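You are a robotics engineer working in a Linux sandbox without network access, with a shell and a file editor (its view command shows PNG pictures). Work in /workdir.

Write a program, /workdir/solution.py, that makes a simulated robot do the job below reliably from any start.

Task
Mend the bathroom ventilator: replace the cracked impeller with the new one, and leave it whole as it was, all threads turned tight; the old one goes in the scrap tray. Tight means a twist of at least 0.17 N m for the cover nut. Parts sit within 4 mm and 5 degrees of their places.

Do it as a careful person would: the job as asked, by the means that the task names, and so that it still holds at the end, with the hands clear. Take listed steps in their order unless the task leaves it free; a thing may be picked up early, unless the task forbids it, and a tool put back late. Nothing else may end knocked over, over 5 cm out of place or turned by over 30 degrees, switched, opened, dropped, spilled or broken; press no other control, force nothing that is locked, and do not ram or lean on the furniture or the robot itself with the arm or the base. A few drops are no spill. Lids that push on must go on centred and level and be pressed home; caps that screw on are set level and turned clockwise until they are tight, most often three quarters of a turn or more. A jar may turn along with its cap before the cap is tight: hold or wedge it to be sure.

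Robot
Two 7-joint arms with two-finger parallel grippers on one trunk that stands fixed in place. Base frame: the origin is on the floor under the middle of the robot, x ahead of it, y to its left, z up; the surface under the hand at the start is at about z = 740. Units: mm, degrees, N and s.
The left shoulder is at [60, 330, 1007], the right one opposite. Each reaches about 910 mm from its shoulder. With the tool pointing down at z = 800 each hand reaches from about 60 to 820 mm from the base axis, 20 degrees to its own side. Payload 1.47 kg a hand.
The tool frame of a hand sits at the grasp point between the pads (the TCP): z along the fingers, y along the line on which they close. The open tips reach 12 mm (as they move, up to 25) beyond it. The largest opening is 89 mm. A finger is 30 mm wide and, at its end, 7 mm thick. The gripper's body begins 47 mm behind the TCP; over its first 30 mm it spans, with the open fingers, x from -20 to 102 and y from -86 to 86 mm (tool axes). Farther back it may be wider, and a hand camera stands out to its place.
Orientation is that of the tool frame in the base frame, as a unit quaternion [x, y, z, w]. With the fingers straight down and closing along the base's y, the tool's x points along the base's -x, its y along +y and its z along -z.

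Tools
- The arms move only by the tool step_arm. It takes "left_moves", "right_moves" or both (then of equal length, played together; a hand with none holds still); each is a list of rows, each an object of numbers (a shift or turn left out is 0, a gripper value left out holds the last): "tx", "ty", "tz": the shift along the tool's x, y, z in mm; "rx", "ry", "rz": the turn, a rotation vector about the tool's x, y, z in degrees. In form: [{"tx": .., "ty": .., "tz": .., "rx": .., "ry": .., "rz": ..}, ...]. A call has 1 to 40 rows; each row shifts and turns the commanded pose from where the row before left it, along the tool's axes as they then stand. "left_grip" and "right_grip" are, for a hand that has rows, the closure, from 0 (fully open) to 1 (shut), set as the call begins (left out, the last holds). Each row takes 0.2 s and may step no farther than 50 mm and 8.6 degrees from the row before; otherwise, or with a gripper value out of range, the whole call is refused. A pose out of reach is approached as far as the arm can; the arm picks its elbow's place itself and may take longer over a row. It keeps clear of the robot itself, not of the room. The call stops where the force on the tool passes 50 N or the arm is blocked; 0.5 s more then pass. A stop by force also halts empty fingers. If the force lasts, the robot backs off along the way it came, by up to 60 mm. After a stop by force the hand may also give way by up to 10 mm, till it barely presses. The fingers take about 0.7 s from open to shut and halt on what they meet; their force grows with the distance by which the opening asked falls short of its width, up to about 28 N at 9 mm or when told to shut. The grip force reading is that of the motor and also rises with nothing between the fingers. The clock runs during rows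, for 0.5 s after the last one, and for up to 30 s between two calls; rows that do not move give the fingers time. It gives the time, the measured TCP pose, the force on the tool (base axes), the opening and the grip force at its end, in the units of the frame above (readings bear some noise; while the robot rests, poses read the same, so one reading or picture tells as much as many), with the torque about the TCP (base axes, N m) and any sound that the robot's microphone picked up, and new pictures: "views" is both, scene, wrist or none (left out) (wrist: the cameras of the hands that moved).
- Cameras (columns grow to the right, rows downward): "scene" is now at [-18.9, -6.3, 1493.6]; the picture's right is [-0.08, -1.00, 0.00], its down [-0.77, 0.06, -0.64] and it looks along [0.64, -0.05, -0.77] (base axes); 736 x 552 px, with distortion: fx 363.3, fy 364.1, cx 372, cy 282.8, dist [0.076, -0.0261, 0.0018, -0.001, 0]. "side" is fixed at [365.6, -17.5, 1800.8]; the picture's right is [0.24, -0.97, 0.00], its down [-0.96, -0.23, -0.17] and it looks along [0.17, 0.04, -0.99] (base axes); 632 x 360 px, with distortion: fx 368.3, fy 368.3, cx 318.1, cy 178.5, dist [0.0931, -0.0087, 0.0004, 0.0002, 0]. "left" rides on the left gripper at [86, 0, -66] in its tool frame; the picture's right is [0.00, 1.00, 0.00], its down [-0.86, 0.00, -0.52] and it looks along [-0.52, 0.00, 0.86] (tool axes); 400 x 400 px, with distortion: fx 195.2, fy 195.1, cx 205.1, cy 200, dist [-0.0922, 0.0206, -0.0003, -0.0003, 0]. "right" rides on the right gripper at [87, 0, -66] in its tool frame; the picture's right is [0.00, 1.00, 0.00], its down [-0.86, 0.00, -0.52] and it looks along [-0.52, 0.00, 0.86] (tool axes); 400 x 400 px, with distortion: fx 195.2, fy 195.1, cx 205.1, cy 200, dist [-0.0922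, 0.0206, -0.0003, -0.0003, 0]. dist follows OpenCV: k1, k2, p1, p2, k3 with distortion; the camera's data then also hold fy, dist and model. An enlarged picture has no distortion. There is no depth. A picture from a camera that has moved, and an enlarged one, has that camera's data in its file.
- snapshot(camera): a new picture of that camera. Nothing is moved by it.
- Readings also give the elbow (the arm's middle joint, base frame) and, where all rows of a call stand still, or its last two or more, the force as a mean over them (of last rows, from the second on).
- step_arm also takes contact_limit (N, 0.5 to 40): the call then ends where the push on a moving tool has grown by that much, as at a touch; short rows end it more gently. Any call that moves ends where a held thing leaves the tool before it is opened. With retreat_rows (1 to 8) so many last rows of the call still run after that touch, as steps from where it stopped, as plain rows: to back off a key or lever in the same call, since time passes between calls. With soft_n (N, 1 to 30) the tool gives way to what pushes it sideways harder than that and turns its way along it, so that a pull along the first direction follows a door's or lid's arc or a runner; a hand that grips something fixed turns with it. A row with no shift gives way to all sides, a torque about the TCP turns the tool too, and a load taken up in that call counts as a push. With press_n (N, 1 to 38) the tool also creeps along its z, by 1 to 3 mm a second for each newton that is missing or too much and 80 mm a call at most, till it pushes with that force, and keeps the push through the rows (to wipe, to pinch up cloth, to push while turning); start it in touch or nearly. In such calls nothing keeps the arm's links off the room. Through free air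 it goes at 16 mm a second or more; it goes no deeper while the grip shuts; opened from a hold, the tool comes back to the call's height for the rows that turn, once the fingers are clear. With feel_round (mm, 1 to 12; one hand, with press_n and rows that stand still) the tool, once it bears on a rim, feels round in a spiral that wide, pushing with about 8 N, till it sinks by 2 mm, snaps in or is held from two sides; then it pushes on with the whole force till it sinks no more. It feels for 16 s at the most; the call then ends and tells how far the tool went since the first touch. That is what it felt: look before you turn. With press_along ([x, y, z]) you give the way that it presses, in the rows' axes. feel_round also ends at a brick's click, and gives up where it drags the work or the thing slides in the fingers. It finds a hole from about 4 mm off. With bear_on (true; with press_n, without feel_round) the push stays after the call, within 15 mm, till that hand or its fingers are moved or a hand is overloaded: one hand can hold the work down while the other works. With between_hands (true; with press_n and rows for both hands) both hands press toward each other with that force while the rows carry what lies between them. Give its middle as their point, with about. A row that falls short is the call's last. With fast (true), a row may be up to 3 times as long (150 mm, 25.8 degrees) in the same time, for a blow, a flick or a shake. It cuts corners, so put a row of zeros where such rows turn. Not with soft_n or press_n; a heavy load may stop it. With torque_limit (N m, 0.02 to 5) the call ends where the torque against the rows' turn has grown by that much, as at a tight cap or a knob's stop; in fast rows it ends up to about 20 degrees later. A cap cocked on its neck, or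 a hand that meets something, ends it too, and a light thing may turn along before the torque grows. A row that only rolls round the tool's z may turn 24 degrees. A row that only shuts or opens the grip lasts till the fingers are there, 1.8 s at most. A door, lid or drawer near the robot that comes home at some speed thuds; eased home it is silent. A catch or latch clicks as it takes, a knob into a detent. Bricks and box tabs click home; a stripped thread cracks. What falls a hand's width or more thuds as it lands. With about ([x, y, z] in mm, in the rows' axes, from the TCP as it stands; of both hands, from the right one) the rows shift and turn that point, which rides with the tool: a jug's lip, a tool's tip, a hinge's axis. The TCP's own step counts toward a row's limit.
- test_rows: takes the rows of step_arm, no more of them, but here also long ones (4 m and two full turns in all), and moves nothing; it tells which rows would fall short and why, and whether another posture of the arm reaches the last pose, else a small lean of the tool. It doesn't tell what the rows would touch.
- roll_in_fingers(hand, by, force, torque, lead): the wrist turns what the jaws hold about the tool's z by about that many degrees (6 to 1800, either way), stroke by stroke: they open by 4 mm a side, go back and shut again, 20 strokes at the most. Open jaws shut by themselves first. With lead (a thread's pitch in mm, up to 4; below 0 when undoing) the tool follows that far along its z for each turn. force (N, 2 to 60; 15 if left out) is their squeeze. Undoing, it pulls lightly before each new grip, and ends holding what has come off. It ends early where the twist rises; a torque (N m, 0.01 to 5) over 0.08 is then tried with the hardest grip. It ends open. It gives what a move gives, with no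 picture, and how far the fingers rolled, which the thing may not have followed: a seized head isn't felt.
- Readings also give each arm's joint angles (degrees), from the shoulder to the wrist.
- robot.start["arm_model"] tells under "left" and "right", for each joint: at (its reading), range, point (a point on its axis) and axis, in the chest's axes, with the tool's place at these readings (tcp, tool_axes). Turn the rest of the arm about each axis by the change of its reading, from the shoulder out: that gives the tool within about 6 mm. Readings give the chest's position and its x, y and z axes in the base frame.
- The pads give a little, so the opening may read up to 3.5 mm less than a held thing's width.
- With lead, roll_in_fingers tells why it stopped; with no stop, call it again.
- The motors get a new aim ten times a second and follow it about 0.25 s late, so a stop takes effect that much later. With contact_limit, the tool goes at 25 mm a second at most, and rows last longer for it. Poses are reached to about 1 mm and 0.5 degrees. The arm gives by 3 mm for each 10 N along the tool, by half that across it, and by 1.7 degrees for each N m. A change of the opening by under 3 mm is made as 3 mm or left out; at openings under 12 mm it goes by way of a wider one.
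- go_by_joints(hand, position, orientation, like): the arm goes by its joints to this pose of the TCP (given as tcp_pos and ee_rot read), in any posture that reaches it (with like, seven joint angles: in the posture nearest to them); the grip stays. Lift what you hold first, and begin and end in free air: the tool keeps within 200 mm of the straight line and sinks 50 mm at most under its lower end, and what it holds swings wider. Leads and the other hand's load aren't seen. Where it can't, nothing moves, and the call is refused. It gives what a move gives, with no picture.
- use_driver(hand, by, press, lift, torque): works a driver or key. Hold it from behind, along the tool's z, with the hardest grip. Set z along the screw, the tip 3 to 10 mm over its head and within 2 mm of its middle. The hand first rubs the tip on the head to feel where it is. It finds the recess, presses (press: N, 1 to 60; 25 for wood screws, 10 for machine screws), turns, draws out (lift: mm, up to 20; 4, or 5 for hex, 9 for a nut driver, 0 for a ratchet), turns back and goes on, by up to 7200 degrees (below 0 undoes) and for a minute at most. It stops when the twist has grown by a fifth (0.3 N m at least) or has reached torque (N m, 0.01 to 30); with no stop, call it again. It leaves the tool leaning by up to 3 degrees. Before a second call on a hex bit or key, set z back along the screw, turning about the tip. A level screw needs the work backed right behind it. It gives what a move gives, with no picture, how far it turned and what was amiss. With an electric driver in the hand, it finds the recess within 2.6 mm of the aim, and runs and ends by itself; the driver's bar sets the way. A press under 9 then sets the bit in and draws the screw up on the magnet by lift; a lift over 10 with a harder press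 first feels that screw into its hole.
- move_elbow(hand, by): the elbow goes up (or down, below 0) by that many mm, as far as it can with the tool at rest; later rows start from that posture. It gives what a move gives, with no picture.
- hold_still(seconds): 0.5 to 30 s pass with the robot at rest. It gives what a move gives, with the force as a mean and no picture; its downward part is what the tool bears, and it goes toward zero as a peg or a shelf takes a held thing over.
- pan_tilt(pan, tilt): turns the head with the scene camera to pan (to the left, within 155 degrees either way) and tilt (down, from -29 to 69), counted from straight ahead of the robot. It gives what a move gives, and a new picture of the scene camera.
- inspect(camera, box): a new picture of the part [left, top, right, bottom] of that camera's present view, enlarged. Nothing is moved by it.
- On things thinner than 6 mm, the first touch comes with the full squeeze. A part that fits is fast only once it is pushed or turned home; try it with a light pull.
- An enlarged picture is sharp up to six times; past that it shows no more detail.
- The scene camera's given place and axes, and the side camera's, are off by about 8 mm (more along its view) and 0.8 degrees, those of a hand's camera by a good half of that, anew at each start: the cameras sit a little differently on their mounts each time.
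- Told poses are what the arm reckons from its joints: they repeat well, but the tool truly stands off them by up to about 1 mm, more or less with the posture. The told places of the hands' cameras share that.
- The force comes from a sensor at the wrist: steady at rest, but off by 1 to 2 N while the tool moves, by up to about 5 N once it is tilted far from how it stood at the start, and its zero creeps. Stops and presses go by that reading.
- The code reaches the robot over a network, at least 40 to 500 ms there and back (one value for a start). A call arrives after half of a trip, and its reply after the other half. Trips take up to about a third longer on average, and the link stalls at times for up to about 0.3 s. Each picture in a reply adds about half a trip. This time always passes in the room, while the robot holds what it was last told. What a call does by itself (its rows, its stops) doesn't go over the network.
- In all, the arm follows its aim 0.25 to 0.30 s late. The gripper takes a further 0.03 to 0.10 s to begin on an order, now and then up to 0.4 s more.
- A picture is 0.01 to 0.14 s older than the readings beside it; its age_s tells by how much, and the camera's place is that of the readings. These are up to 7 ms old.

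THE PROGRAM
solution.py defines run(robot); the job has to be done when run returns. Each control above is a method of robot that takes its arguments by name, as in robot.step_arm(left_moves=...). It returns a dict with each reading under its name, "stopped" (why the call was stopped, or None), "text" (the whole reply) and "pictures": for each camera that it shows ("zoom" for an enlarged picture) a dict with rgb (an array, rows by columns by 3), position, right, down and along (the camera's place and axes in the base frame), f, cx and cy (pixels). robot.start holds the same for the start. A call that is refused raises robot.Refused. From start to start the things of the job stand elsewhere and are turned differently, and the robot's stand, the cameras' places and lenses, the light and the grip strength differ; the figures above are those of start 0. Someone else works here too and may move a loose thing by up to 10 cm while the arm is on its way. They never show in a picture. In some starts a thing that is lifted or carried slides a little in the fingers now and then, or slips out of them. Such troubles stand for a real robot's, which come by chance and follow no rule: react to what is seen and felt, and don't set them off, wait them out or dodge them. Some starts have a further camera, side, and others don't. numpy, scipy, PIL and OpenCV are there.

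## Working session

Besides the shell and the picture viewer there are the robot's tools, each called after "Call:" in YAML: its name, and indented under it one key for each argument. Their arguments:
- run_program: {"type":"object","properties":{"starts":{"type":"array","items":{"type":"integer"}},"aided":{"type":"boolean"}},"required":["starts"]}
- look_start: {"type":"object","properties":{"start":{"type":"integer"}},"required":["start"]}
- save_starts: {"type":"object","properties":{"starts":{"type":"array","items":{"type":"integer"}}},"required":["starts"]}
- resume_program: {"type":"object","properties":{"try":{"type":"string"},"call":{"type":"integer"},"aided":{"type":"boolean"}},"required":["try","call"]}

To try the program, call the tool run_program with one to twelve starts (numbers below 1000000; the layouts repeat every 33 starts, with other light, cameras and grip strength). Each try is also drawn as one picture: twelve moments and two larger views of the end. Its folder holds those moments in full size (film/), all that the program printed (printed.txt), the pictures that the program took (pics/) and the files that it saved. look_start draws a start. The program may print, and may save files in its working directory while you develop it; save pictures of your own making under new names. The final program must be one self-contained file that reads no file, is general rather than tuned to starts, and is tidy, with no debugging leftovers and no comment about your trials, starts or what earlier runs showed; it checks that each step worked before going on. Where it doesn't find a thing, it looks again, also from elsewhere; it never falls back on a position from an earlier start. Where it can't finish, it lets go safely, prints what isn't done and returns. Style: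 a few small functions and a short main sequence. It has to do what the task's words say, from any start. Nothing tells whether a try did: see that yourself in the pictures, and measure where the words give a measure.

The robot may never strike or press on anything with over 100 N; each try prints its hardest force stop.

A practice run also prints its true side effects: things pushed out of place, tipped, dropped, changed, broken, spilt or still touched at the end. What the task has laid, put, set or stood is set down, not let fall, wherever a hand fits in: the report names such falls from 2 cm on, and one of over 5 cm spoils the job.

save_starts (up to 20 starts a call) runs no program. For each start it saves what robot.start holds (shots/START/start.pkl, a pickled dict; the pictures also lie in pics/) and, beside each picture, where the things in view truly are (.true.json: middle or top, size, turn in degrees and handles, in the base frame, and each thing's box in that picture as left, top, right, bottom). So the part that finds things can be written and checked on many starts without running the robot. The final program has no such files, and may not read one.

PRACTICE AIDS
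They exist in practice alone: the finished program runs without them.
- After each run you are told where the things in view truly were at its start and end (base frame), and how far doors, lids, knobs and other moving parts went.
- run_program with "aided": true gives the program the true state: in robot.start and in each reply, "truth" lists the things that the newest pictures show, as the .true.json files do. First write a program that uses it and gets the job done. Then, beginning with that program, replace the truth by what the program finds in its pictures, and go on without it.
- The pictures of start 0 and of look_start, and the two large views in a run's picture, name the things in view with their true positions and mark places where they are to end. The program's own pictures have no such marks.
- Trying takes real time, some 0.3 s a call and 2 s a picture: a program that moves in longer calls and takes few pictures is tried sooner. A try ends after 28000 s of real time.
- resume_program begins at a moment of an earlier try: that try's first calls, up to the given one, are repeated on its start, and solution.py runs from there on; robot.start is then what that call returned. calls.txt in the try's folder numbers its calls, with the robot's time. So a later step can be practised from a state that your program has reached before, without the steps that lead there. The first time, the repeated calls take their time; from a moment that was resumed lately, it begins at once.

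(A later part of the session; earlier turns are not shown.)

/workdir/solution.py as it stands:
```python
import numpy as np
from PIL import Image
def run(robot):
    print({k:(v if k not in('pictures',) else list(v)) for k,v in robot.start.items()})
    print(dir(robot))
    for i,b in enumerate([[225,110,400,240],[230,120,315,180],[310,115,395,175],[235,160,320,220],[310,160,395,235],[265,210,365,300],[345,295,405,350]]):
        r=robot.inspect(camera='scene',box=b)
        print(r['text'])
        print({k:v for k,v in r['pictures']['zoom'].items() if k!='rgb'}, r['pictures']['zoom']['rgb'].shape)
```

View /workdir/pics/board.png

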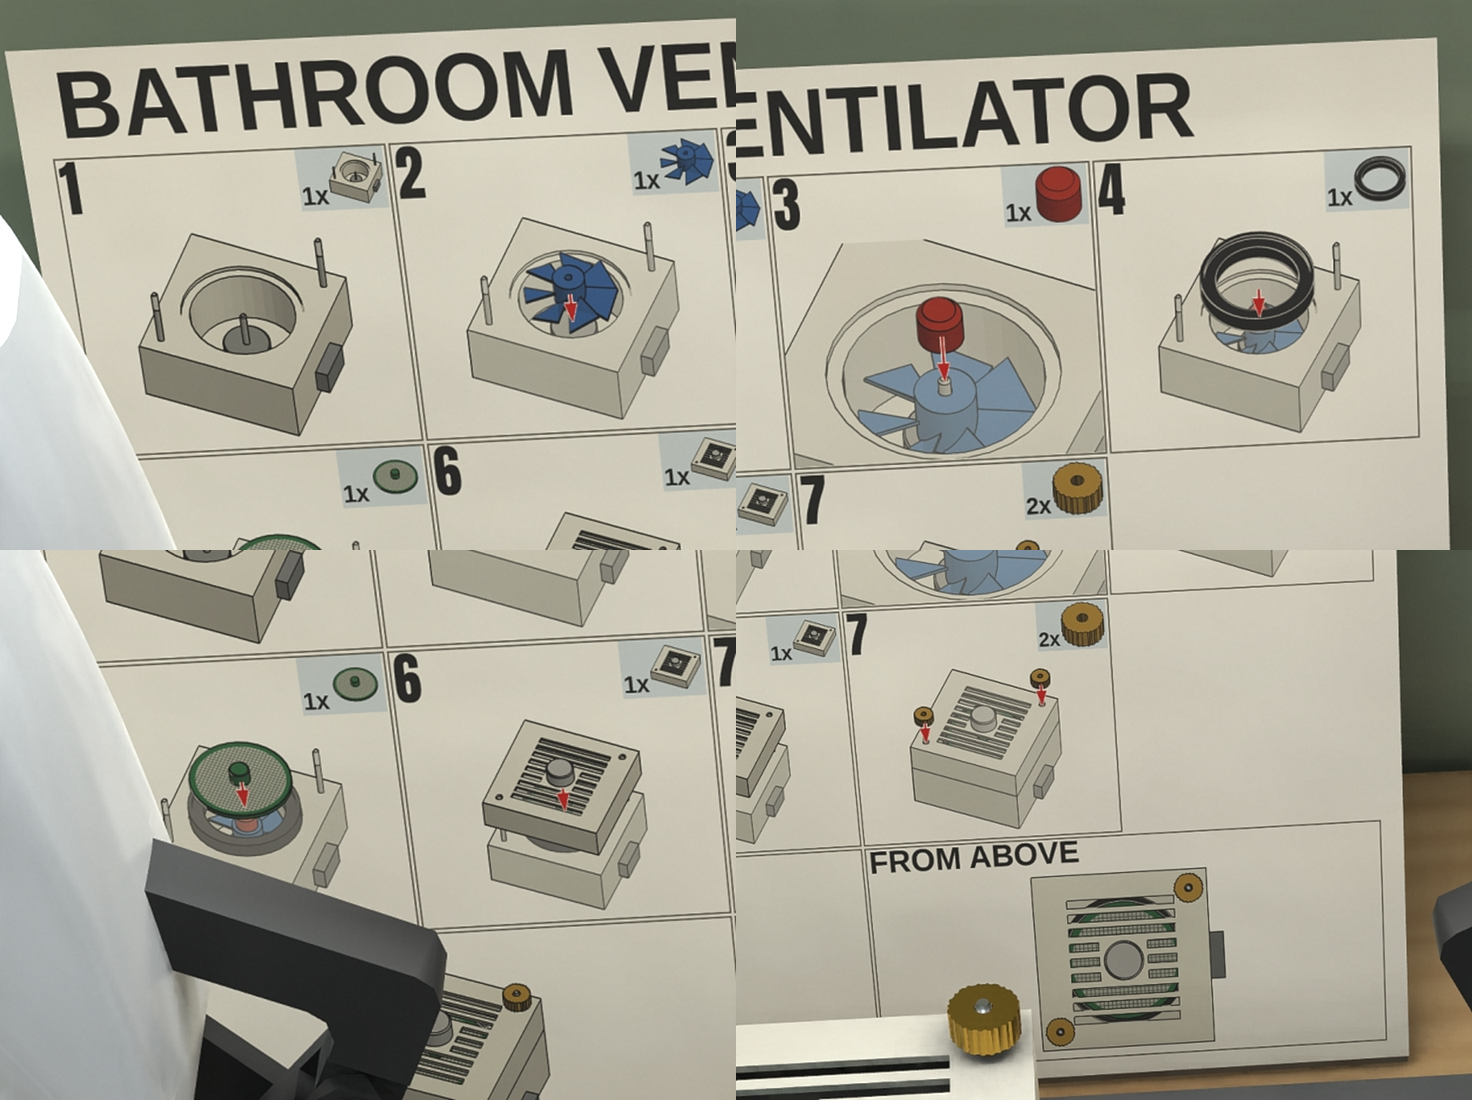

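View /workdir/pics/scenes0.png

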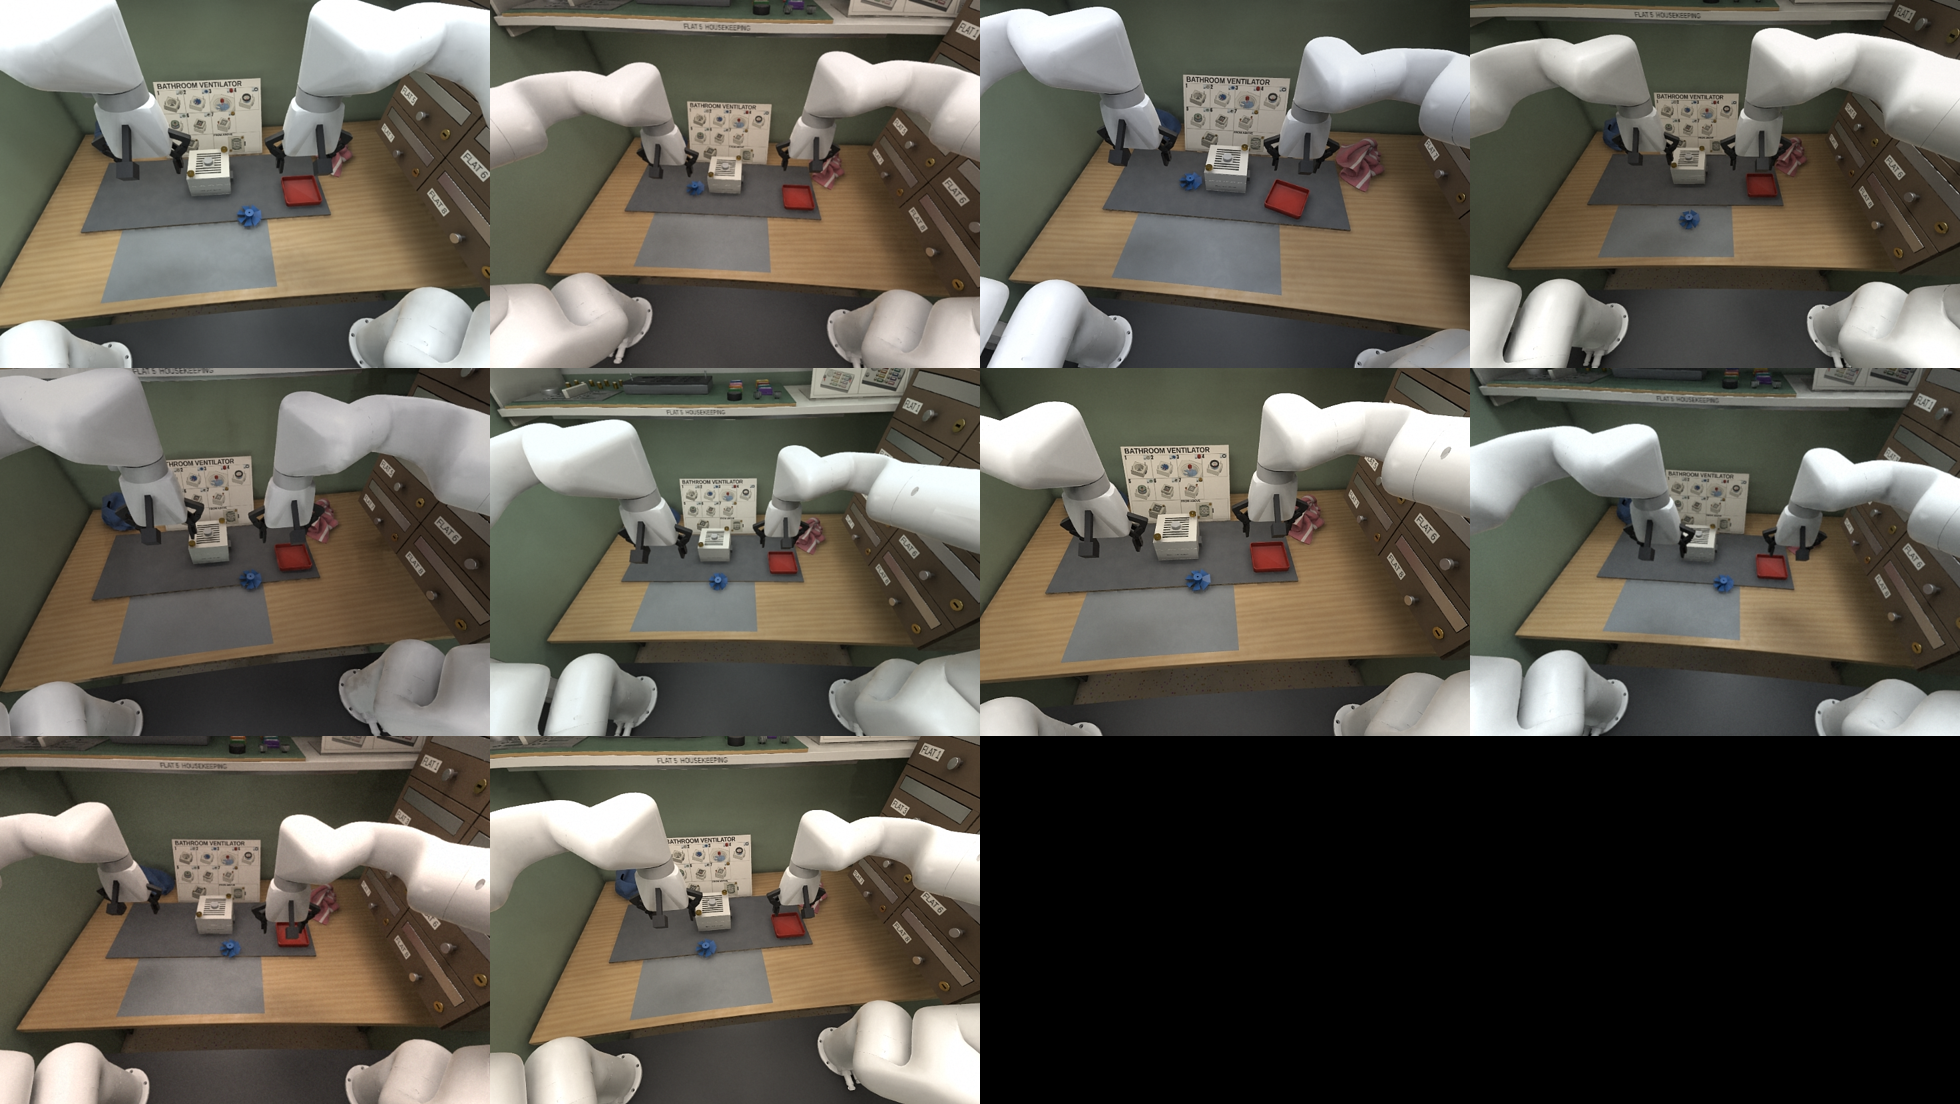

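View /workdir/pics/scenes1.png

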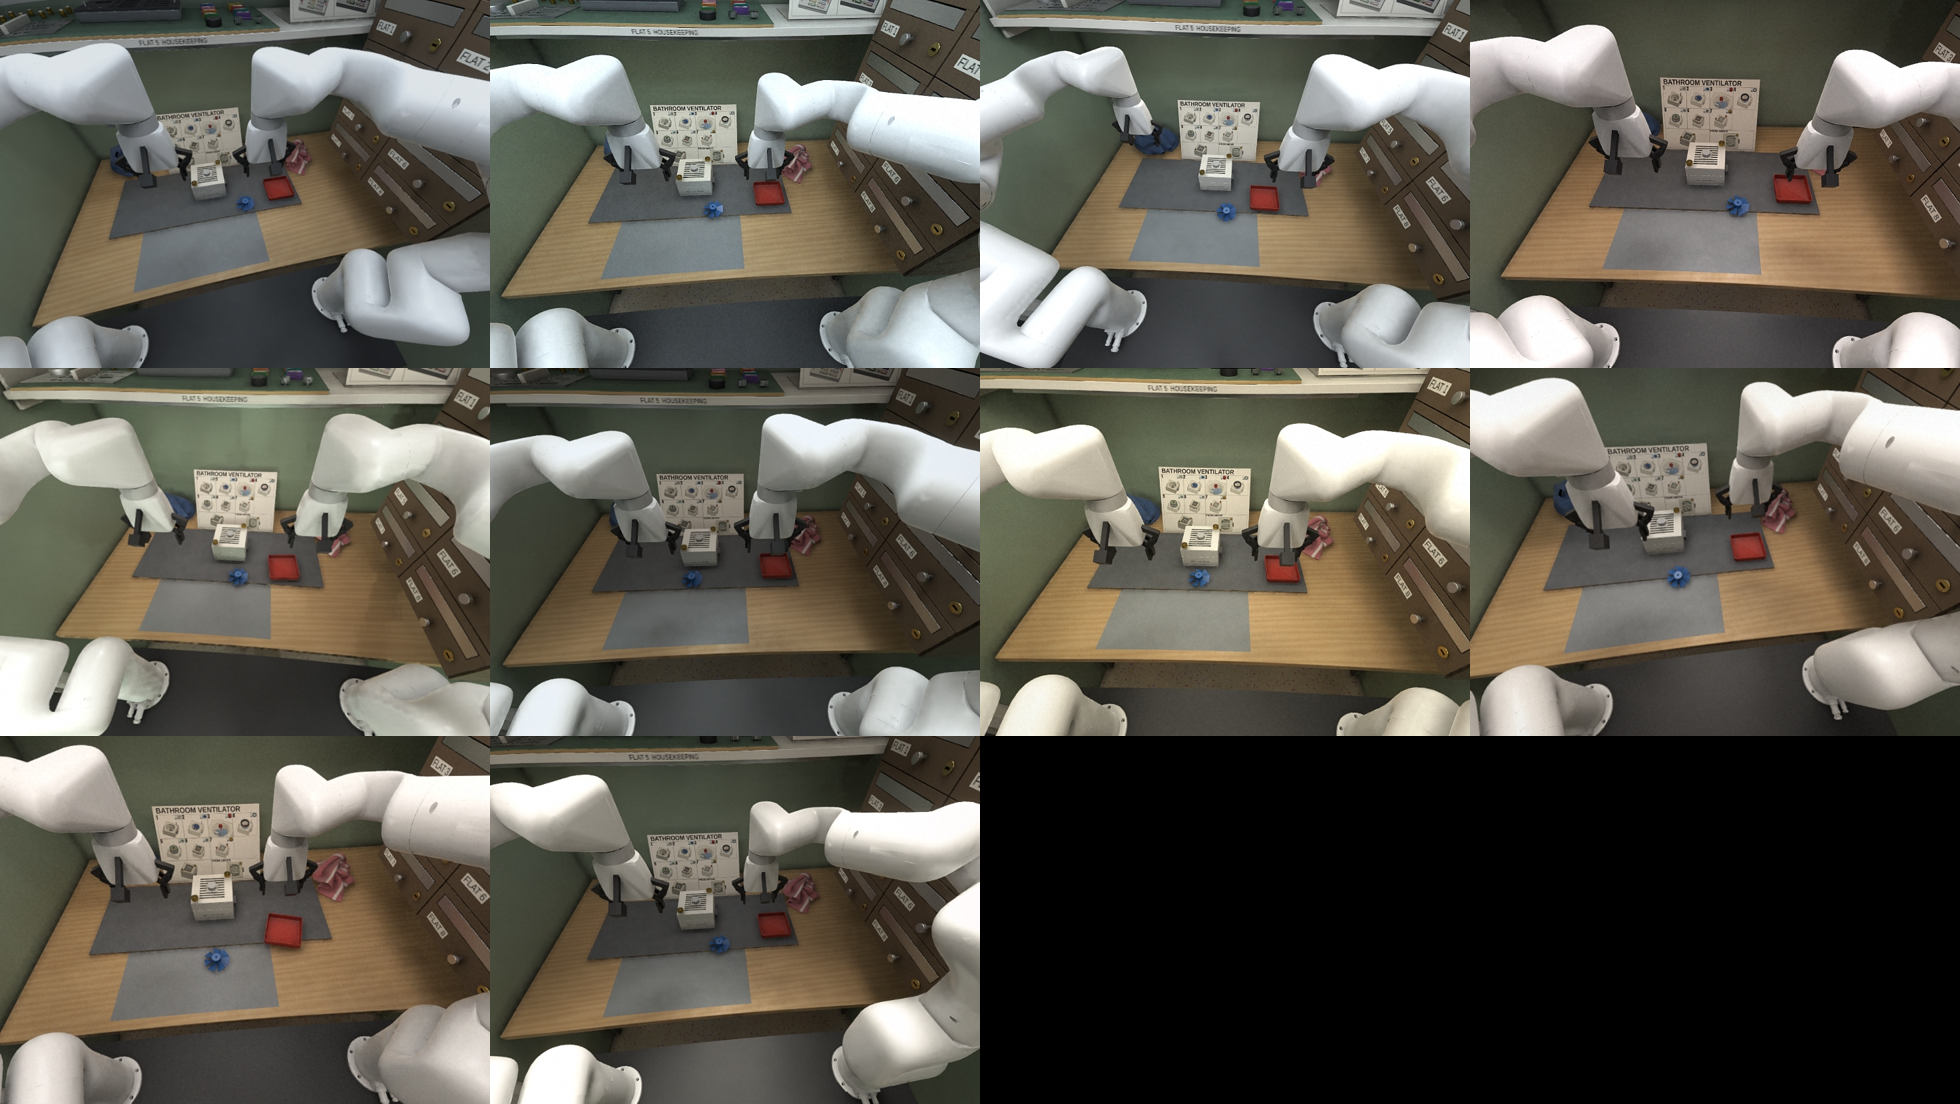

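```bash
cd /workdir; python3 - <<'E'
import json,pickle,glob
import numpy as np
from scipy.spatial.transform import Rotation as R
np.set_printoptions(precision=3,suppress=True)
for i in (2,8,5,12,17):
    seen={}
    for f in glob.glob(f'/workdir/shots/{i}/pics/*.true.json'):
        for t in json.load(open(f))['things']:
            seen[t['name']]=t
    for k,t in seen.items():
        if k.startswith(('vent','work')) and i in(2,8) or k.startswith('new'): print(i,t)
for i in range(20):
    s=pickle.load(open(f'/workdir/shots/{i}/start.pkl','rb'))
    p=s['pictures']['left'];Rm=R.from_quat(s['left_ee_rot']).as_matrix()
    sc=s['pictures']['scene']
    print(i,p['rgb'].shape,p['f'],p['cx'],p['cy'],p.get('dist'),p.get('model'),(Rm.T@(p['position']-s['left_tcp_pos'])).round(1),Rm.T@p['along'],'|',sc['rgb'].shape,sc['f'],sc['position'],sc.get('model'), s['left_joint angles'])
print(p.keys())
import cv2,scipy;print(cv2.__version__,scipy.__version__,np.__version__)
E
```

```text
2 {'name': 'new impeller', 'centre': [603.0, 232.0, 762.0], 'size': [87.0, 89.0, 26.0], 'yaw': -77.0, 'tilt': 0, 'foot_top_z': [749.0, 775.0], 'box': [178, 206, 213, 237]}
2 {'name': 'ventilator housing', 'centre': [645.0, 84.0, 807.0], 'size': [162.0, 150.0, 116.0], 'yaw': -90.0, 'tilt': 0, 'foot_top_z': [749.0, 865.0], 'box': [99, 210, 174, 270]}
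2 {'name': 'work board', 'centre': [615.0, 90.0, 744.0], 'size': [860.0, 330.0, 9.0], 'yaw': -90.0, 'tilt': 0, 'foot_top_z': [740.0, 749.0], 'box': [-5, 162, 325, 266]}
8 {'name': 'new impeller', 'centre': [535.0, 69.0, 762.0], 'size': [87.0, 89.0, 26.0], 'yaw': 91.0, 'tilt': 0, 'foot_top_z': [749.0, 775.0], 'box': [54, 150, 102, 195]}
8 {'name': 'ventilator housing', 'centre': [695.0, 134.0, 807.0], 'size': [162.0, 150.0, 116.0], 'yaw': -90.0, 'tilt': 0, 'foot_top_z': [749.0, 865.0], 'box': [75, 207, 164, 274]}
5 {'name': 'new impeller', 'centre': [493.0, 111.0, 761.0], 'size': [87.0, 89.0, 26.0], 'yaw': 119.0, 'tilt': 11, 'foot_top_z': [736.0, 785.0], 'box': [151, 179, 185, 211]}
12 {'name': 'new impeller', 'centre': [444.0, 28.0, 761.0], 'size': [87.0, 89.0, 26.0], 'yaw': 128.0, 'tilt': 11, 'foot_top_z': [736.0, 786.0], 'box': [-3, 35, 40, 101]}
17 {'name': 'new impeller', 'centre': [443.0, 88.0, 761.0], 'size': [87.0, 89.0, 26.0], 'yaw': 48.0, 'tilt': 10, 'foot_top_z': [737.0, 785.0], 'box': [147, 154, 188, 194]}
0 (400, 400, 3) 195.2 205.1 200.0 [-0.092  0.021 -0.    -0.     0.   ] radial [ 85.6   0.3 -65.4] [-0.517  0.     0.856] | (552, 736, 3) 363.3 [ -18.9   -6.3 1493.6] radial [60.6, -27.3, -22.2, 115.0, -10.0, 90.6, -139.4]
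1 (400, 400, 3) 195.2 205.1 200.0 [-0.092  0.021 -0.    -0.     0.   ] radial [ 85.7   0.4 -65.9] [-0.517  0.001  0.856] | (552, 736, 3) 293.4 [ -17.7    4.6 1495.2] radial [37.2, -23.3, -16.0, 124.7, -6.4, 77.8, -156.2]
2 (400, 400, 3) 195.2 205.1 200.0 [-0.092  0.021 -0.    -0.     0.   ] radial [ 85.8   0.5 -65.6] [-0.518  0.001  0.855] | (552, 736, 3) 372.9 [ -18.8    9.6 1494. ] radial [82.4, -46.1, -44.8, 122.1, -30.6, 93.6, -134.2]
3 (400, 400, 3) 195.2 205.1 200.0 [-0.092  0.021 -0.    -0.     0.   ] radial [ 85.5   0.5 -65.9] [-0.517  0.     0.856] | (552, 736, 3) 303.4 [ -18.6   -1.1 1493.6] radial [79.8, -28.0, -45.2, 114.4, -19.6, 86.3, -140.6]
4 (400, 400, 3) 195.2 205.1 200.0 [-0.092  0.021 -0.    -0.     0.   ] radial [ 85.7   0.4 -65.7] [-0.518  0.001  0.855] | (552, 736, 3) 330.6 [ -19.3   -9.1 1493.2] radial [59.8, -22.3, -20.7, 111.4, -8.0, 89.8, -139.2]
5 (400, 400, 3) 195.2 205.1 200.0 [-0.092  0.021 -0.    -0.     0.   ] radial [ 85.7   0.4 -65.5] [-0.517  0.002  0.856] | (552, 736, 3) 284.1 [ -16.9    1.7 1496.1] radial [72.5, -41.1, -29.3, 119.5, -18.9, 97.3, -132.9]
6 (400, 400, 3) 195.2 205.1 200.0 [-0.092  0.021 -0.    -0.     0.   ] radial [ 85.7   0.3 -65.8] [-0.515 -0.001  0.857] | (552, 736, 3) 381.8 [ -17.1   -4.4 1495.9] radial [57.3, -27.2, -31.4, 123.2, -14.0, 80.7, -148.9]
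7 (400, 400, 3) 195.2 205.1 200.0 [-0.092  0.021 -0.    -0.     0.   ] radial [ 85.4   0.  -65.7] [-0.518  0.001  0.855] | (552, 736, 3) 312.1 [ -16.6    5.4 1496.8] radial [61.4, -31.0, -23.5, 121.3, -11.9, 87.6, -138.7]
8 (400, 400, 3) 195.2 205.1 200.0 [-0.092  0.021 -0.    -0.     0.   ] radial [ 85.7   0.2 -66. ] [-0.517 -0.001  0.856] | (552, 736, 3) 327.5 [ -15.3   -0.8 1498.4] radial [68.0, -26.0, -55.4, 116.8, -21.6, 79.6, -160.6]
9 (400, 400, 3) 195.2 205.1 200.0 [-0.092  0.021 -0.    -0.     0.   ] radial [ 85.7   0.4 -65.9] [-0.518 -0.001  0.856] | (552, 736, 3) 302.6 [ -19.2   -9.9 1493.6] radial [61.0, -23.6, -22.5, 119.1, -8.9, 83.0, -138.6]
10 (400, 400, 3) 195.2 205.1 200.0 [-0.092  0.021 -0.    -0.     0.   ] radial [ 85.6   0.6 -65.6] [-0.517 -0.002  0.856] | (552, 736, 3) 282.0 [ -19.7  -18.1 1494.9] radial [59.8, -20.8, -20.5, 109.8, -7.1, 89.7, -139.4]
11 (400, 400, 3) 195.2 205.1 200.0 [-0.092  0.021 -0.    -0.     0.   ] radial [ 85.5   0.3 -65.4] [-0.517 -0.     0.856] | (552, 736, 3) 308.0 [ -16.9   -6.5 1496.4] radial [57.6, -23.9, -30.2, 116.6, -11.8, 84.5, -149.3]
12 (400, 400, 3) 195.2 205.1 200.0 [-0.092  0.021 -0.    -0.     0.   ] radial [ 85.6   0.3 -66.1] [-0.517 -0.001  0.856] | (552, 736, 3) 287.1 [ -20.     3.5 1492. ] radial [108.5, -46.1, -79.7, 97.4, -45.1, 92.1, -149.1]
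13 (400, 400, 3) 195.2 205.1 200.0 [-0.092  0.021 -0.    -0.     0.   ] radial [ 85.6   0.4 -65.7] [-0.516  0.001  0.856] | (552, 736, 3) 358.6 [ -17.9    3.7 1494.8] radial [36.3, -24.8, -15.7, 122.2, -6.6, 81.8, -157.1]
14 (400, 400, 3) 195.2 205.1 200.0 [-0.092  0.021 -0.    -0.     0.   ] radial [ 85.6   0.2 -65.7] [-0.515 -0.     0.857] | (552, 736, 3) 293.9 [ -18.3    6.4 1494.4] radial [80.7, -51.6, -41.6, 122.1, -31.9, 99.5, -133.9]
15 (400, 400, 3) 195.2 205.1 200.0 [-0.092  0.021 -0.    -0.     0.   ] radial [ 85.    0.1 -65.1] [-0.517  0.002  0.856] | (552, 736, 3) 316.2 [ -15.3   -1.9 1498.4] radial [84.9, -35.7, -48.0, 117.8, -25.7, 88.0, -136.2]
16 (400, 400, 3) 195.2 205.1 200.0 [-0.092  0.021 -0.    -0.     0.   ] radial [ 85.7   0.2 -65.7] [-0.517  0.001  0.856] | (552, 736, 3) 341.0 [ -15.    3. 1499.] radial [81.6, -49.4, -44.1, 124.1, -32.1, 94.9, -133.6]
17 (400, 400, 3) 195.2 205.1 200.0 [-0.092  0.021 -0.    -0.     0.   ] radial [ 85.6   0.4 -65.5] [-0.515  0.001  0.857] | (552, 736, 3) 336.4 [ -22.3   -9.5 1489.6] radial [60.9, -30.9, -23.1, 120.8, -11.7, 87.9, -138.8]
18 (400, 400, 3) 195.2 205.1 200.0 [-0.092  0.021 -0.    -0.     0.   ] radial [ 85.3   0.3 -66. ] [-0.516 -0.001  0.857] | (552, 736, 3) 361.4 [ -21.2   -5.9 1490.4] radial [68.3, -30.2, -38.8, 121.1, -18.4, 83.7, -144.3]
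19 (400, 400, 3) 195.2 205.1 200.0 [-0.092  0.021 -0.    -0.     0.   ] radial [ 85.8   0.3 -65.9] [-0.516 -0.     0.856] | (552, 736, 3) 325.8 [ -17.    -5.9 1496.2] radial [78.3, -35.5, -42.9, 115.6, -23.3, 91.7, -139.4]
dict_keys(['position', 'right', 'down', 'along', 'f', 'cx', 'cy', 'fy', 'dist', 'model', 'age_s', 'rgb'])
4.12.0 1.16.1 2.3.5
```

```bash
mkdir -p /workdir/dev; cd /workdir; cat > dev/lib0.py <<'E'
import numpy as np, cv2, json
from scipy.spatial.transform import Rotation as Rot
np.set_printoptions(precision=2,suppress=True,linewidth=200)
DOWN=Rot.from_quat([0,1,0,0])
def down(yaw=0): return Rot.from_euler('z',yaw,degrees=True)*DOWN
class Arm:
    def __init__(s,robot,side): s.robot,s.side,s.r=robot,side,robot.start
    def g(s,k): return np.array(s.r[s.side+'_'+k])
    @property
    def pos(s): return s.g('tcp_pos')
    @property
    def rot(s): return Rot.from_quat(s.g('ee_rot'))
    def show(s,tag=''):
        extra=[l for l in s.r['text'].split('\n') if not l.startswith(('left_','right_','chest','head','clock'))]
        print(tag,'t',s.r['clock'],s.pos,'eul',(s.rot*DOWN.inv()).as_euler('xyz',degrees=True),'F',s.g('contact_force'),'T',s.g('wrist_torque'),'w',s.g('gripper_width'),'gf',s.g('grip_force'),'q',s.g('joint angles').round(),s.r['stopped'],extra)
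    def rows(s,pos,rot=None,step=40,turn=8):
        p0,r0=s.pos,s.rot
        rot=r0 if rot is None else rot
        d=np.array(pos)-p0; rv=(r0.inv()*rot).as_rotvec(degrees=True)
        n=max(1,int(np.ceil(max(np.linalg.norm(d)/step,np.linalg.norm(rv)/turn))))
        out=[]
        for i in range(n):
            t=(r0*Rot.from_rotvec(rv*i/n,degrees=True)).inv().apply(d/n)
            out.append(dict(zip(('tx','ty','tz','rx','ry','rz'),map(float,[*t,*(rv/n)]))))
        return out
    def step(s,rows,grip=None,tag='',**k):
        k[s.side+'_moves']=rows
        if grip is not None: k[s.side+'_grip']=grip
        s.r=s.robot.step_arm(**k); s.show(tag); return s.r
    def move(s,pos,rot=None,step=40,turn=8,**k):
        return s.step(s.rows(pos,rot,step,turn),tag='move%s'%np.array(pos),**k)
    def call(s,name,**k):
        s.r=getattr(s.robot,name)(**k); s.show(name); return s.r
def truth(r,name): return [t for t in r.get('truth',[]) if t['name']==name]
def showtruth(r):
    for t in r.get('truth',[]):
        if not t['name'].startswith('letter'): print('   ',t)
E
cat > dev/e1.py <<'E'
def run(robot):
    L=Arm(robot,'left')
    for p in ([704,31,856],[754,81,856],[754,31,856],[695,90,800],[695,90,950],[704,31,900]):
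        print(p,robot.test_rows(left_moves=L.rows(p,down(30)))['text'])
    L.move([586,149,930],down(0),views='wrist')
    L.step([{}]); L.step([{}]*3)
    L.step([{'tx':0.5}]);L.step([{'tx':0.5}]);L.step([{'tx':-1}])
    L.move([586,149,930],down(60),grip=0.5)
    L.move([586,149,890],down(60),views='wrist')
    for g in (0.6,0.7,0.8,0.9,1): L.step([{}],grip=g,views='wrist')
    L.move([586,149,870],down(60),contact_limit=3,step=2)
    L.step([{}]*3)
    L.step([{'tz':-10}])
    L.step([{}],grip=0.5)
    L.move([586,149,872],down(60),contact_limit=3,views='both')
E
cat dev/lib0.py dev/e1.py > solution.py
```

```text
(no output)
```

Call:
run_program:
  starts: [0]
  aided: true

```text
start 0: the program ran to its end; ended at 23 s after 24 calls; force stops 0; side effects: none; picture: runs/003_start0/film.png
truly, at the start (base frame, mm): new impeller middle [461.0, -47.0, 762.0], turned 14.0 degrees; inlet ring middle [645.0, 90.0, 814.0], turned -90.0 degrees; dust filter middle [645.0, 90.0, 829.0], turned -90.0 degrees; louvred cover middle [645.0, 90.0, 836.0], turned -90.0 degrees; cover nut middle [586.0, 149.0, 855.0], turned -90.0 degrees; cover nut middle [704.0, 31.0, 855.0], turned -90.0 degrees; scrap top [555.0, -250.0, 753.0], turned -90.0 degrees; letter box lock of flat 5 middle [412.0, -510.0, 1115.0], turned to 0.0 degrees (shut 0.0, open 90.0); letter box door of flat 6 middle [242.0, -496.0, 1132.0], turned to 0.0 degrees (shut 0.0, open 88.0); letter flap of flat 6 middle [242.0, -496.0, 1165.0], turned to -0.0 degrees (shut 0.0, open 80.0); letter flap of flat 8 middle [242.0, -496.0, 1040.0], turned to -0.0 degrees (shut 0.0, open 80.0); letter box door of flat 8 middle [242.0, -496.0, 1007.0], turned to 0.0 degrees (shut 0.0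, open 88.0); letter box door of flat 5 middle [512.0, -496.0, 1132.0], turned to 0.0 degrees (shut 0.0, open 88.0); letter box lock of flat 7 middle [412.0, -510.0, 990.0], turned to 0.0 degrees (shut 0.0, open 90.0); letter flap of flat 5 middle [512.0, -496.0, 1165.0], turned to -0.0 degrees (shut 0.0, open 80.0); letter flap of flat 7 middle [512.0, -496.0, 1040.0], turned to -0.0 degrees (shut 0.0, open 80.0)
truly, at the end (base frame, mm): new impeller middle [461.0, -47.0, 762.0], turned 14.0 degrees; inlet ring middle [645.0, 90.0, 814.0], turned -90.0 degrees; dust filter middle [645.0, 90.0, 829.0], turned -90.0 degrees; louvred cover middle [645.0, 90.0, 836.0], turned -90.0 degrees; cover nut middle [586.0, 149.0, 855.0], turned -90.0 degrees; cover nut middle [704.0, 31.0, 855.0], turned -90.0 degrees; scrap top [555.0, -250.0, 753.0], turned -90.0 degrees; ventilator housing middle [645.0, 84.0, 807.0], turned -90.0 degrees; work board middle [615.0, 90.0, 744.0], turned -90.0 degrees; leaflet middle [891.0, 79.0, 873.0], turned -90.0 degrees; letter box lock of flat 5 middle [412.0, -510.0, 1115.0], turned to 0.0 degrees (shut 0.0, open 90.0); letter box door of flat 6 middle [242.0, -496.0, 1132.0], turned to 0.0 degrees (shut 0.0, open 88.0); letter flap of flat 6 middle [242.0, -496.0, 1165.0], turned to -0.0 degrees (shut 0.0, open 80.0); letter flap of flat 8 middle [242.0, -496.0, 1040.0], turned to -0.0 degrees (shut 0.0, open 80.0); letter box door of flat 8 middle [242.0, -496.0, 1007.0], turned to 0.0 degrees (shut 0.0, open 88.0); letter box door of flat 5 middle [512.0, -496.0, 1132.0], turned to 0.0 degrees (shut 0.0, open 88.0)
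truly, parts that move: letter box lock of flat 5 turns from 0 (shut) to 90 (open) degrees: 0 at the start, 0 to 0 on the way, 0 at the end; letter box door of flat 6 turns from 0 (shut) to 88 (open) degrees: 0 at the start, 0 to 0 on the way, 0 at the end; letter flap of flat 6 turns from 0 (shut) to 80 (open) degrees: -0 at the start, -0 to -0 on the way, -0 at the end; letter flap of flat 8 turns from 0 (shut) to 80 (open) degrees: -0 at the start, -0 to -0 on the way, -0 at the end; letter box door of flat 8 turns from 0 (shut) to 88 (open) degrees: 0 at the start, 0 to 0 on the way, 0 at the end; letter box door of flat 5 turns from 0 (shut) to 88 (open) degrees: 0 at the start, 0 to 0 on the way, 0 at the end; letter box lock of flat 7 turns from 0 (shut) to 90 (open) degrees: 0 at the start, 0 to 0 on the way, 0 at the end; letter flap of flat 5 turns from 0 (shut) to 80 (open) degrees: -0 at the start, -0 to -0 on the way, -0 at the end
  0.01] w 35.6 gf 0.0 q [  57.   27.  -44.  102.   22.   59. -116.] None ["left joints allow a turn about the tool's z of: [70.0, -310.0]"]
 t 13.3 [586.1 149.1 889.8] eul [-0.1   0.06 60.  ] F [-0.3  0.  -0.3] T [ 0.   -0.04  0.01] w 26.5 gf 0.1 q [  57.   27.  -44.  102.   22.   59. -116.] None ["left joints allow a turn about the tool's z of: [70.0, -310.0]"]
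 t 14.4 [586.1 149.1 889.8] eul [-0.1   0.06 60.  ] F [-0.5  0.1  0. ] T [-0.02 -0.07  0.01] w 17.6 gf 0.0 q [  57.   27.  -44.  102.   22.   59. -116.] None ["left joints allow a turn about the tool's z of: [70.0, -310.0]"]
 t 15.5 [586.1 149.1 889.8] eul [-0.1   0.06 60.  ] F [ 0.   0.  -0.2] T [0.   0.   0.01] w 9.2 gf 0.0 q [  57.   27.  -44.  102.   22.   59. -116.] None ["left joints allow a turn about the tool's z of: [70.0, -310.0]"]
 t 16.6 [586.1 149.1 889.8] eul [-0.1   0.06 60.  ] F [-0.4 -0.1 -0.1] T [ 0.02 -0.06  0.01] w 0.0 gf 21.9 q [  57.   27.  -44.  102.   22.   59. -116.] None ["left joints allow a turn about the tool's z of: [70.0, -310.0]"]
move[586 149 870] t 17.9 [586.3 149.2 889.2] eul [ 0.  0. 60.] F [-0.6 -0.2  0.4] T [ 0.04 -0.05  0.  ] w 0.0 gf 22.0 q [  57.   27.  -44.  102.   22.   59. -116.] stopped in row 3 (left hand): the force on the tool changed by as much as was asked; the commanded pose now lies on the row's line, as far along as the tool got ["left joints allow a turn about the tool's z of: [70.0, -310.0]", "stopped in row 3 (left hand): the force on the tool changed by as much as was asked; the commanded pose now lies on the row's line, as far along as the tool got"]
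 t 19.1 [586.4 149.3 889.2] eul [-0.1   0.06 60.  ] F [-0.3  0.1  0. ] T [-0.02 -0.02  0.  ] w 0.0 gf 22.2 q [  57.   27.  -44.  102.   22.   59. -116.] None ["left joints allow a turn about the tool's z of: [70.0, -310.0]"]
 t 20.0 [586.  149.1 899.4] eul [-0.1   0.06 60.  ] F [-0.1 -0.2 -0.2] T [ 0.03 -0.01  0.01] w 0.0 gf 21.9 q [  57.   26.  -44.  102.   21.   60. -115.] None ["left joints allow a turn about the tool's z of: [70.0, -310.0]"]
 t 21.3 [586.1 149.2 899.4] eul [-0.1   0.06 60.  ] F [-0.2  0.  -0.4] T [ 0.   -0.03  0.01] w 44.3 gf 0.0 q [  57.   26.  -44.  102.   21.   60. -115.] None ["left joints allow a turn about the tool's z of: [70.0, -310.0]"]
move[586 149 872] t 23.0 [586.1 148.9 871.2] eul [ 0.  0. 60.] F [ 0.2 -0.2 -0.1] T [0.03 0.02 0.  ] w 44.3 gf 0.0 q [  56.   28.  -42.  104.   23.   57. -116.] None ["left joints allow a turn about the tool's z of: [70.0, -310.0]"]
```

```bash
cd /workdir; head -n 30 runs/003_start0/printed.txt | cut -c1-330 | head -24; ls runs/003_start0/pics | tr '\n' ' '; cat > dev/sheet.py <<'E'
import sys
from PIL import Image, ImageDraw
out,cols,w=sys.argv[1],int(sys.argv[2]),int(sys.argv[3]); fs=sys.argv[4:]
ims=[Image.open(f).convert('RGB') for f in fs]
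ims=[m.resize((w,int(m.height*w/m.width))) for m in ims]
h=max(m.height for m in ims)
W=Image.new('RGB',(w*cols,h*((len(ims)+cols-1)//cols)))
for i,m in enumerate(ims):
    ImageDraw.Draw(m).text((3,3),fs[i].split('/')[-1],fill=(255,255,0))
    W.paste(m,((i%cols)*w,(i//cols)*h))
W.save(out)
E
python3 dev/sheet.py pics/s.png 4 400 runs/003_start0/pics/0{0[1-9],[1-9]?}_{left,scene}.png 2>&1 | tail -1
```

```text
[704, 31, 856] every row is in reach
[754, 81, 856] left hand would fall short: row 13 (row 13: the arm is stretched; short by 26.0 mm and 2.0 degrees; no clear posture reaches the last pose from here; it does with the tool turned by [-26.0, -15.0, 0.0] degrees about the base axes)
[754, 31, 856] left hand would fall short: row 12, 13 (row 12: the arm is stretched; short by 12.0 mm and 1.0 degrees; no clear posture reaches the last pose from here; it does with the tool turned by [-26.0, -15.0, 0.0] degrees about the base axes)
[695, 90, 800] every row is in reach
[695, 90, 950] every row is in reach
[704, 31, 900] every row is in reach
move[586 149 930] t 2.9 [586.7 148.5 929.9] eul [0.11 0.23 0.  ] F [ 0.2 -0.2 -0.1] T [0.03 0.02 0.01] w 88.8 gf 0.1 q [  49.   22.  -35.   99.   14.   64. -170.] None ["left joints allow a turn about the tool's z of: [10.0, -360.0]"]
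 t 3.8 [586.3 148.6 929.7] eul [0.   0.11 0.  ] F [0.  0.3 0. ] T [-0.05  0.    0.  ] w 88.8 gf 0.0 q [  49.   22.  -35.   99.   14.   63. -170.] None ["left joints allow a turn about the tool's z of: [10.0, -360.0]"]
 t 5.1 [586.3 148.6 929.6] eul [0.11 0.11 0.  ] F [ 0.1  0.3 -0.2] T [-0.04  0.02  0.  ] w 88.8 gf 0.1 q [  49.   22.  -35.   99.   14.   63. -170.] None ["left joints allow a turn about the tool's z of: [10.0, -360.0]"]
 t 5.9 [586.3 148.6 929.7] eul [0.11 0.11 0.  ] F [-0.2  0.3  0. ] T [-0.05 -0.02  0.01] w 88.8 gf 0.0 q [  49.   22.  -35.   99.   14.   63. -170.] None ["left joints allow a turn about the tool's z of: [10.0, -360.0]"]
 t 6.8 [585.5 148.6 929.8] eul [0. 0. 0.] F [ 0.2  0.1 -0.2] T [-0.01  0.03  0.01] w 88.8 gf 0.0 q [  49.   22.  -35.  100.   14.   63. -170.] None ["left joints allow a turn about the tool's z of: [10.0, -360.0]"]
 t 7.7 [586.5 148.6 929.3] eul [0.11 0.11 0.  ] F [ 0.   0.1 -0.1] T [-0.01  0.    0.  ] w 88.8 gf 0.0 q [  49.   22.  -35.   99.   14.   63. -170.] None ["left joints allow a turn about the tool's z of: [10.0, -360.0]"]
move[586 149 930] t 10.0 [585.7 149.5 930.7] eul [-0.1   0.06 60.1 ] F [-0.1 -0.1 -0.1] T [0.03 0.   0.  ] w 44.3 gf 0.1 q [  58.   25.  -47.   99.   20.   64. -114.] None ["left joints allow a turn about the tool's z of: [70.0, -310.0]"]
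move[586 149 890] t 11.0 [586.1 149.  889.8] eul [-0.1   0.06 60.  ] F [-0.3  0.2 -0.2] T [-0.02 -0.04  0.01] w 44.3 gf 0.0 q [  57.   27.  -44.  102.   22.   59. -116.] None ["left joints allow a turn about the tool's z of: [70.0, -310.0]"]
 t 12.1 [586.1 149.1 889.8] eul [-0.1   0.06 60.  ] F [-0.5  0.1  0. ] T [-0.01 -0.07  0.01] w 35.6 gf 0.0 q [  57.   27.  -44.  102.   22.   59. -116.] None ["left joints allow a turn about the tool's z of: [70.0, -310.0]"]
 t 13.3 [586.1 149.1 889.8] eul [-0.1   0.06 60.  ] F [-0.3  0.  -0.3] T [ 0.   -0.04  0.01] w 26.5 gf 0.1 q [  57.   27.  -44.  102.   22.   59. -116.] None ["left joints allow a turn about the tool's z of: [70.0, -310.0]"]
 t 14.4 [586.1 149.1 889.8] eul [-0.1   0.06 60.  ] F [-0.5  0.1  0. ] T [-0.02 -0.07  0.01] w 17.6 gf 0.0 q [  57.   27.  -44.  102.   22.   59. -116.] None ["left joints allow a turn about the tool's z of: [70.0, -310.0]"]
 t 15.5 [586.1 149.1 889.8] eul [-0.1   0.06 60.  ] F [ 0.   0.  -0.2] T [0.   0.   0.01] w 9.2 gf 0.0 q [  57.   27.  -44.  102.   22.   59. -116.] None ["left joints allow a turn about the tool's z of: [70.0, -310.0]"]
 t 16.6 [586.1 149.1 889.8] eul [-0.1   0.06 60.  ] F [-0.4 -0.1 -0.1] T [ 0.02 -0.06  0.01] w 0.0 gf 21.9 q [  57.   27.  -44.  102.   22.   59. -116.] None ["left joints allow a turn about the tool's z of: [70.0, -310.0]"]
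move[586 149 870] t 17.9 [586.3 149.2 889.2] eul [ 0.  0. 60.] F [-0.6 -0.2  0.4] T [ 0.04 -0.05  0.  ] w 0.0 gf 22.0 q [  57.   27.  -44.  102.   22.   59. -116.] stopped in row 3 (left hand): the force on the tool changed by as much as was asked; the commanded pose now lies on the row's line, as far along as the tool got ["lef
 t 19.1 [586.4 149.3 889.2] eul [-0.1   0.06 60.  ] F [-0.3  0.1  0. ] T [-0.02 -0.02  0.  ] w 0.0 gf 22.2 q [  57.   27.  -44.  102.   22.   59. -116.] None ["left joints allow a turn about the tool's z of: [70.0, -310.0]"]
 t 20.0 [586.  149.1 899.4] eul [-0.1   0.06 60.  ] F [-0.1 -0.2 -0.2] T [ 0.03 -0.01  0.01] w 0.0 gf 21.9 q [  57.   26.  -44.  102.   21.   60. -115.] None ["left joints allow a turn about the tool's z of: [70.0, -310.0]"]
 t 21.3 [586.1 149.2 899.4] eul [-0.1   0.06 60.  ] F [-0.2  0.  -0.4] T [ 0.   -0.03  0.01] w 44.3 gf 0.0 q [  57.   26.  -44.  102.   21.   60. -115.] None ["left joints allow a turn about the tool's z of: [70.0, -310.0]"]
move[586 149 872] t 23.0 [586.1 148.9 871.2] eul [ 0.  0. 60.] F [ 0.2 -0.2 -0.1] T [0.03 0.02 0.  ] w 44.3 gf 0.0 q [  56.   28.  -42.  104.   23.   57. -116.] None ["left joints allow a turn about the tool's z of: [70.0, -310.0]"]
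000_left.json 000_left.png 000_right.json 000_right.png 000_scene.json 000_scene.png 000_side.json 000_side.png 007_left.json 007_left.png 015_left.json 015_left.png 017_left.json 017_left.png 018_left.json 018_left.png 019_left.json 019_left.png 020_left.json 020_left.png 021_left.json 021_left.png 027_left.json 027_left.png 027_scene.json 027_scene.png FileNotFoundError: [Errno 2] No such file or directory: 'runs/003_start0/pics/00[1-9]_scene.png'
```

```bash
cd /workdir; python3 dev/sheet.py pics/s.png 3 400 runs/003_start0/pics/{007_left,015_left,019_left,021_left,027_left,027_scene}.png; cat runs/003_start0/calls.txt | head -30 | cut -c1-200
```

```text
1 0.1 s test_rows
2 0.2 s test_rows
3 0.3 s test_rows
4 0.4 s test_rows
5 0.5 s test_rows
6 0.6 s test_rows
7 2.9 s step_arm
8 3.8 s step_arm
9 5.1 s step_arm
10 5.9 s step_arm
11 6.8 s step_arm
12 7.7 s step_arm
13 10.0 s step_arm
14 11.0 s step_arm
15 12.1 s step_arm
16 13.3 s step_arm
17 14.4 s step_arm
18 15.5 s step_arm
19 16.6 s step_arm
20 17.9 s step_arm
21 19.1 s step_arm
22 20.0 s step_arm
23 21.3 s step_arm
24 23.0 s step_arm
```

View /workdir/pics/s.png

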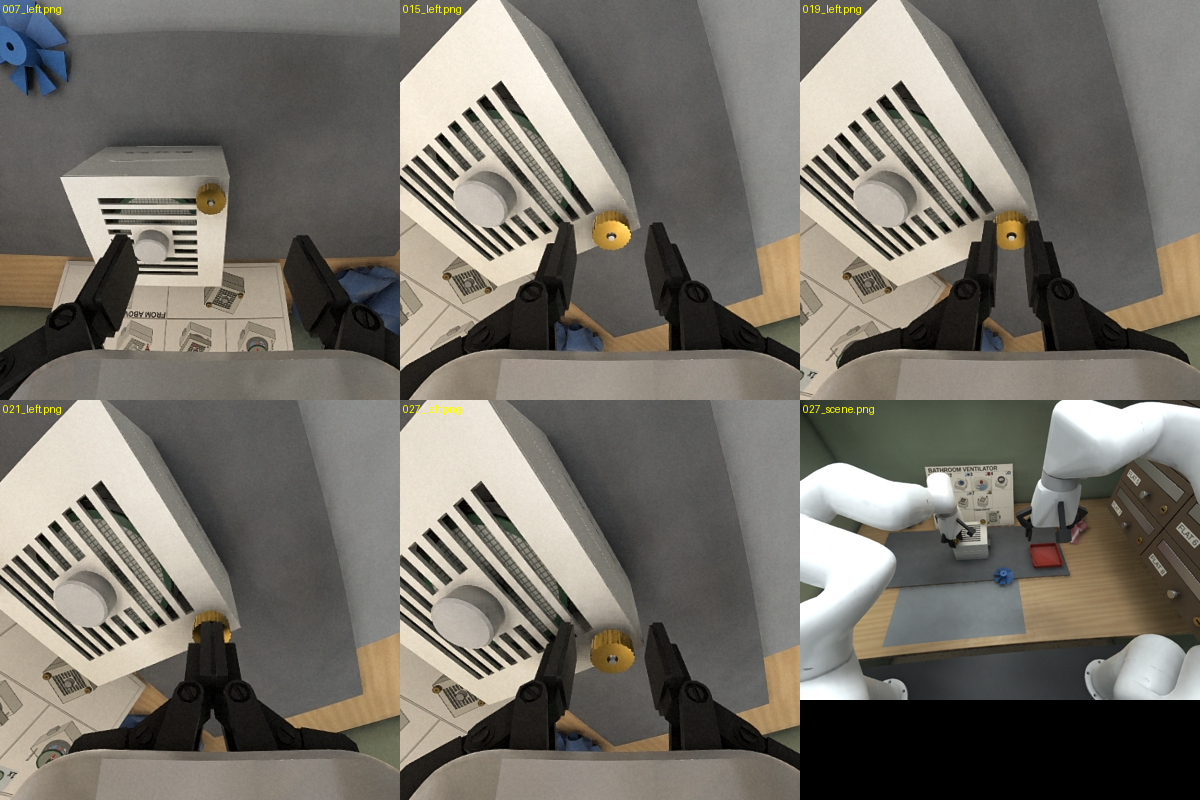

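```bash
cd /workdir; sed -i "s/'left_','right_','chest'/'left_','right_','left joints','right joints','stopped','chest'/" dev/lib0.py; cat > dev/e2.py <<'E'
def run(robot):
    L=Arm(robot,'left')
    L.move([586,149,930],down(45),grip=0.55)
    L.move([586,149,873],down(45),contact_limit=5)
    L.step([{}]*2,grip=1)
    L.step([{}]*3)
    for i in range(4): L.step([{'rz':-2}])
    L.step([{'rz':-8}])
    L.step([{'rz':2}]*15,torque_limit=0.2)
    L.step([{}]*3)
    L.step([{}]*2,grip=0.6)
    L.call('roll_in_fingers',hand='left',by=-360,lead=-1,force=30,torque=0.5)
    showtruth(robot.snapshot(camera='left'))
    L.call('roll_in_fingers',hand='left',by=-1800,lead=-1,force=30)
    showtruth(robot.snapshot(camera='left'))
E
cat dev/lib0.py dev/e2.py > solution.py
```

```text
(no output)
```

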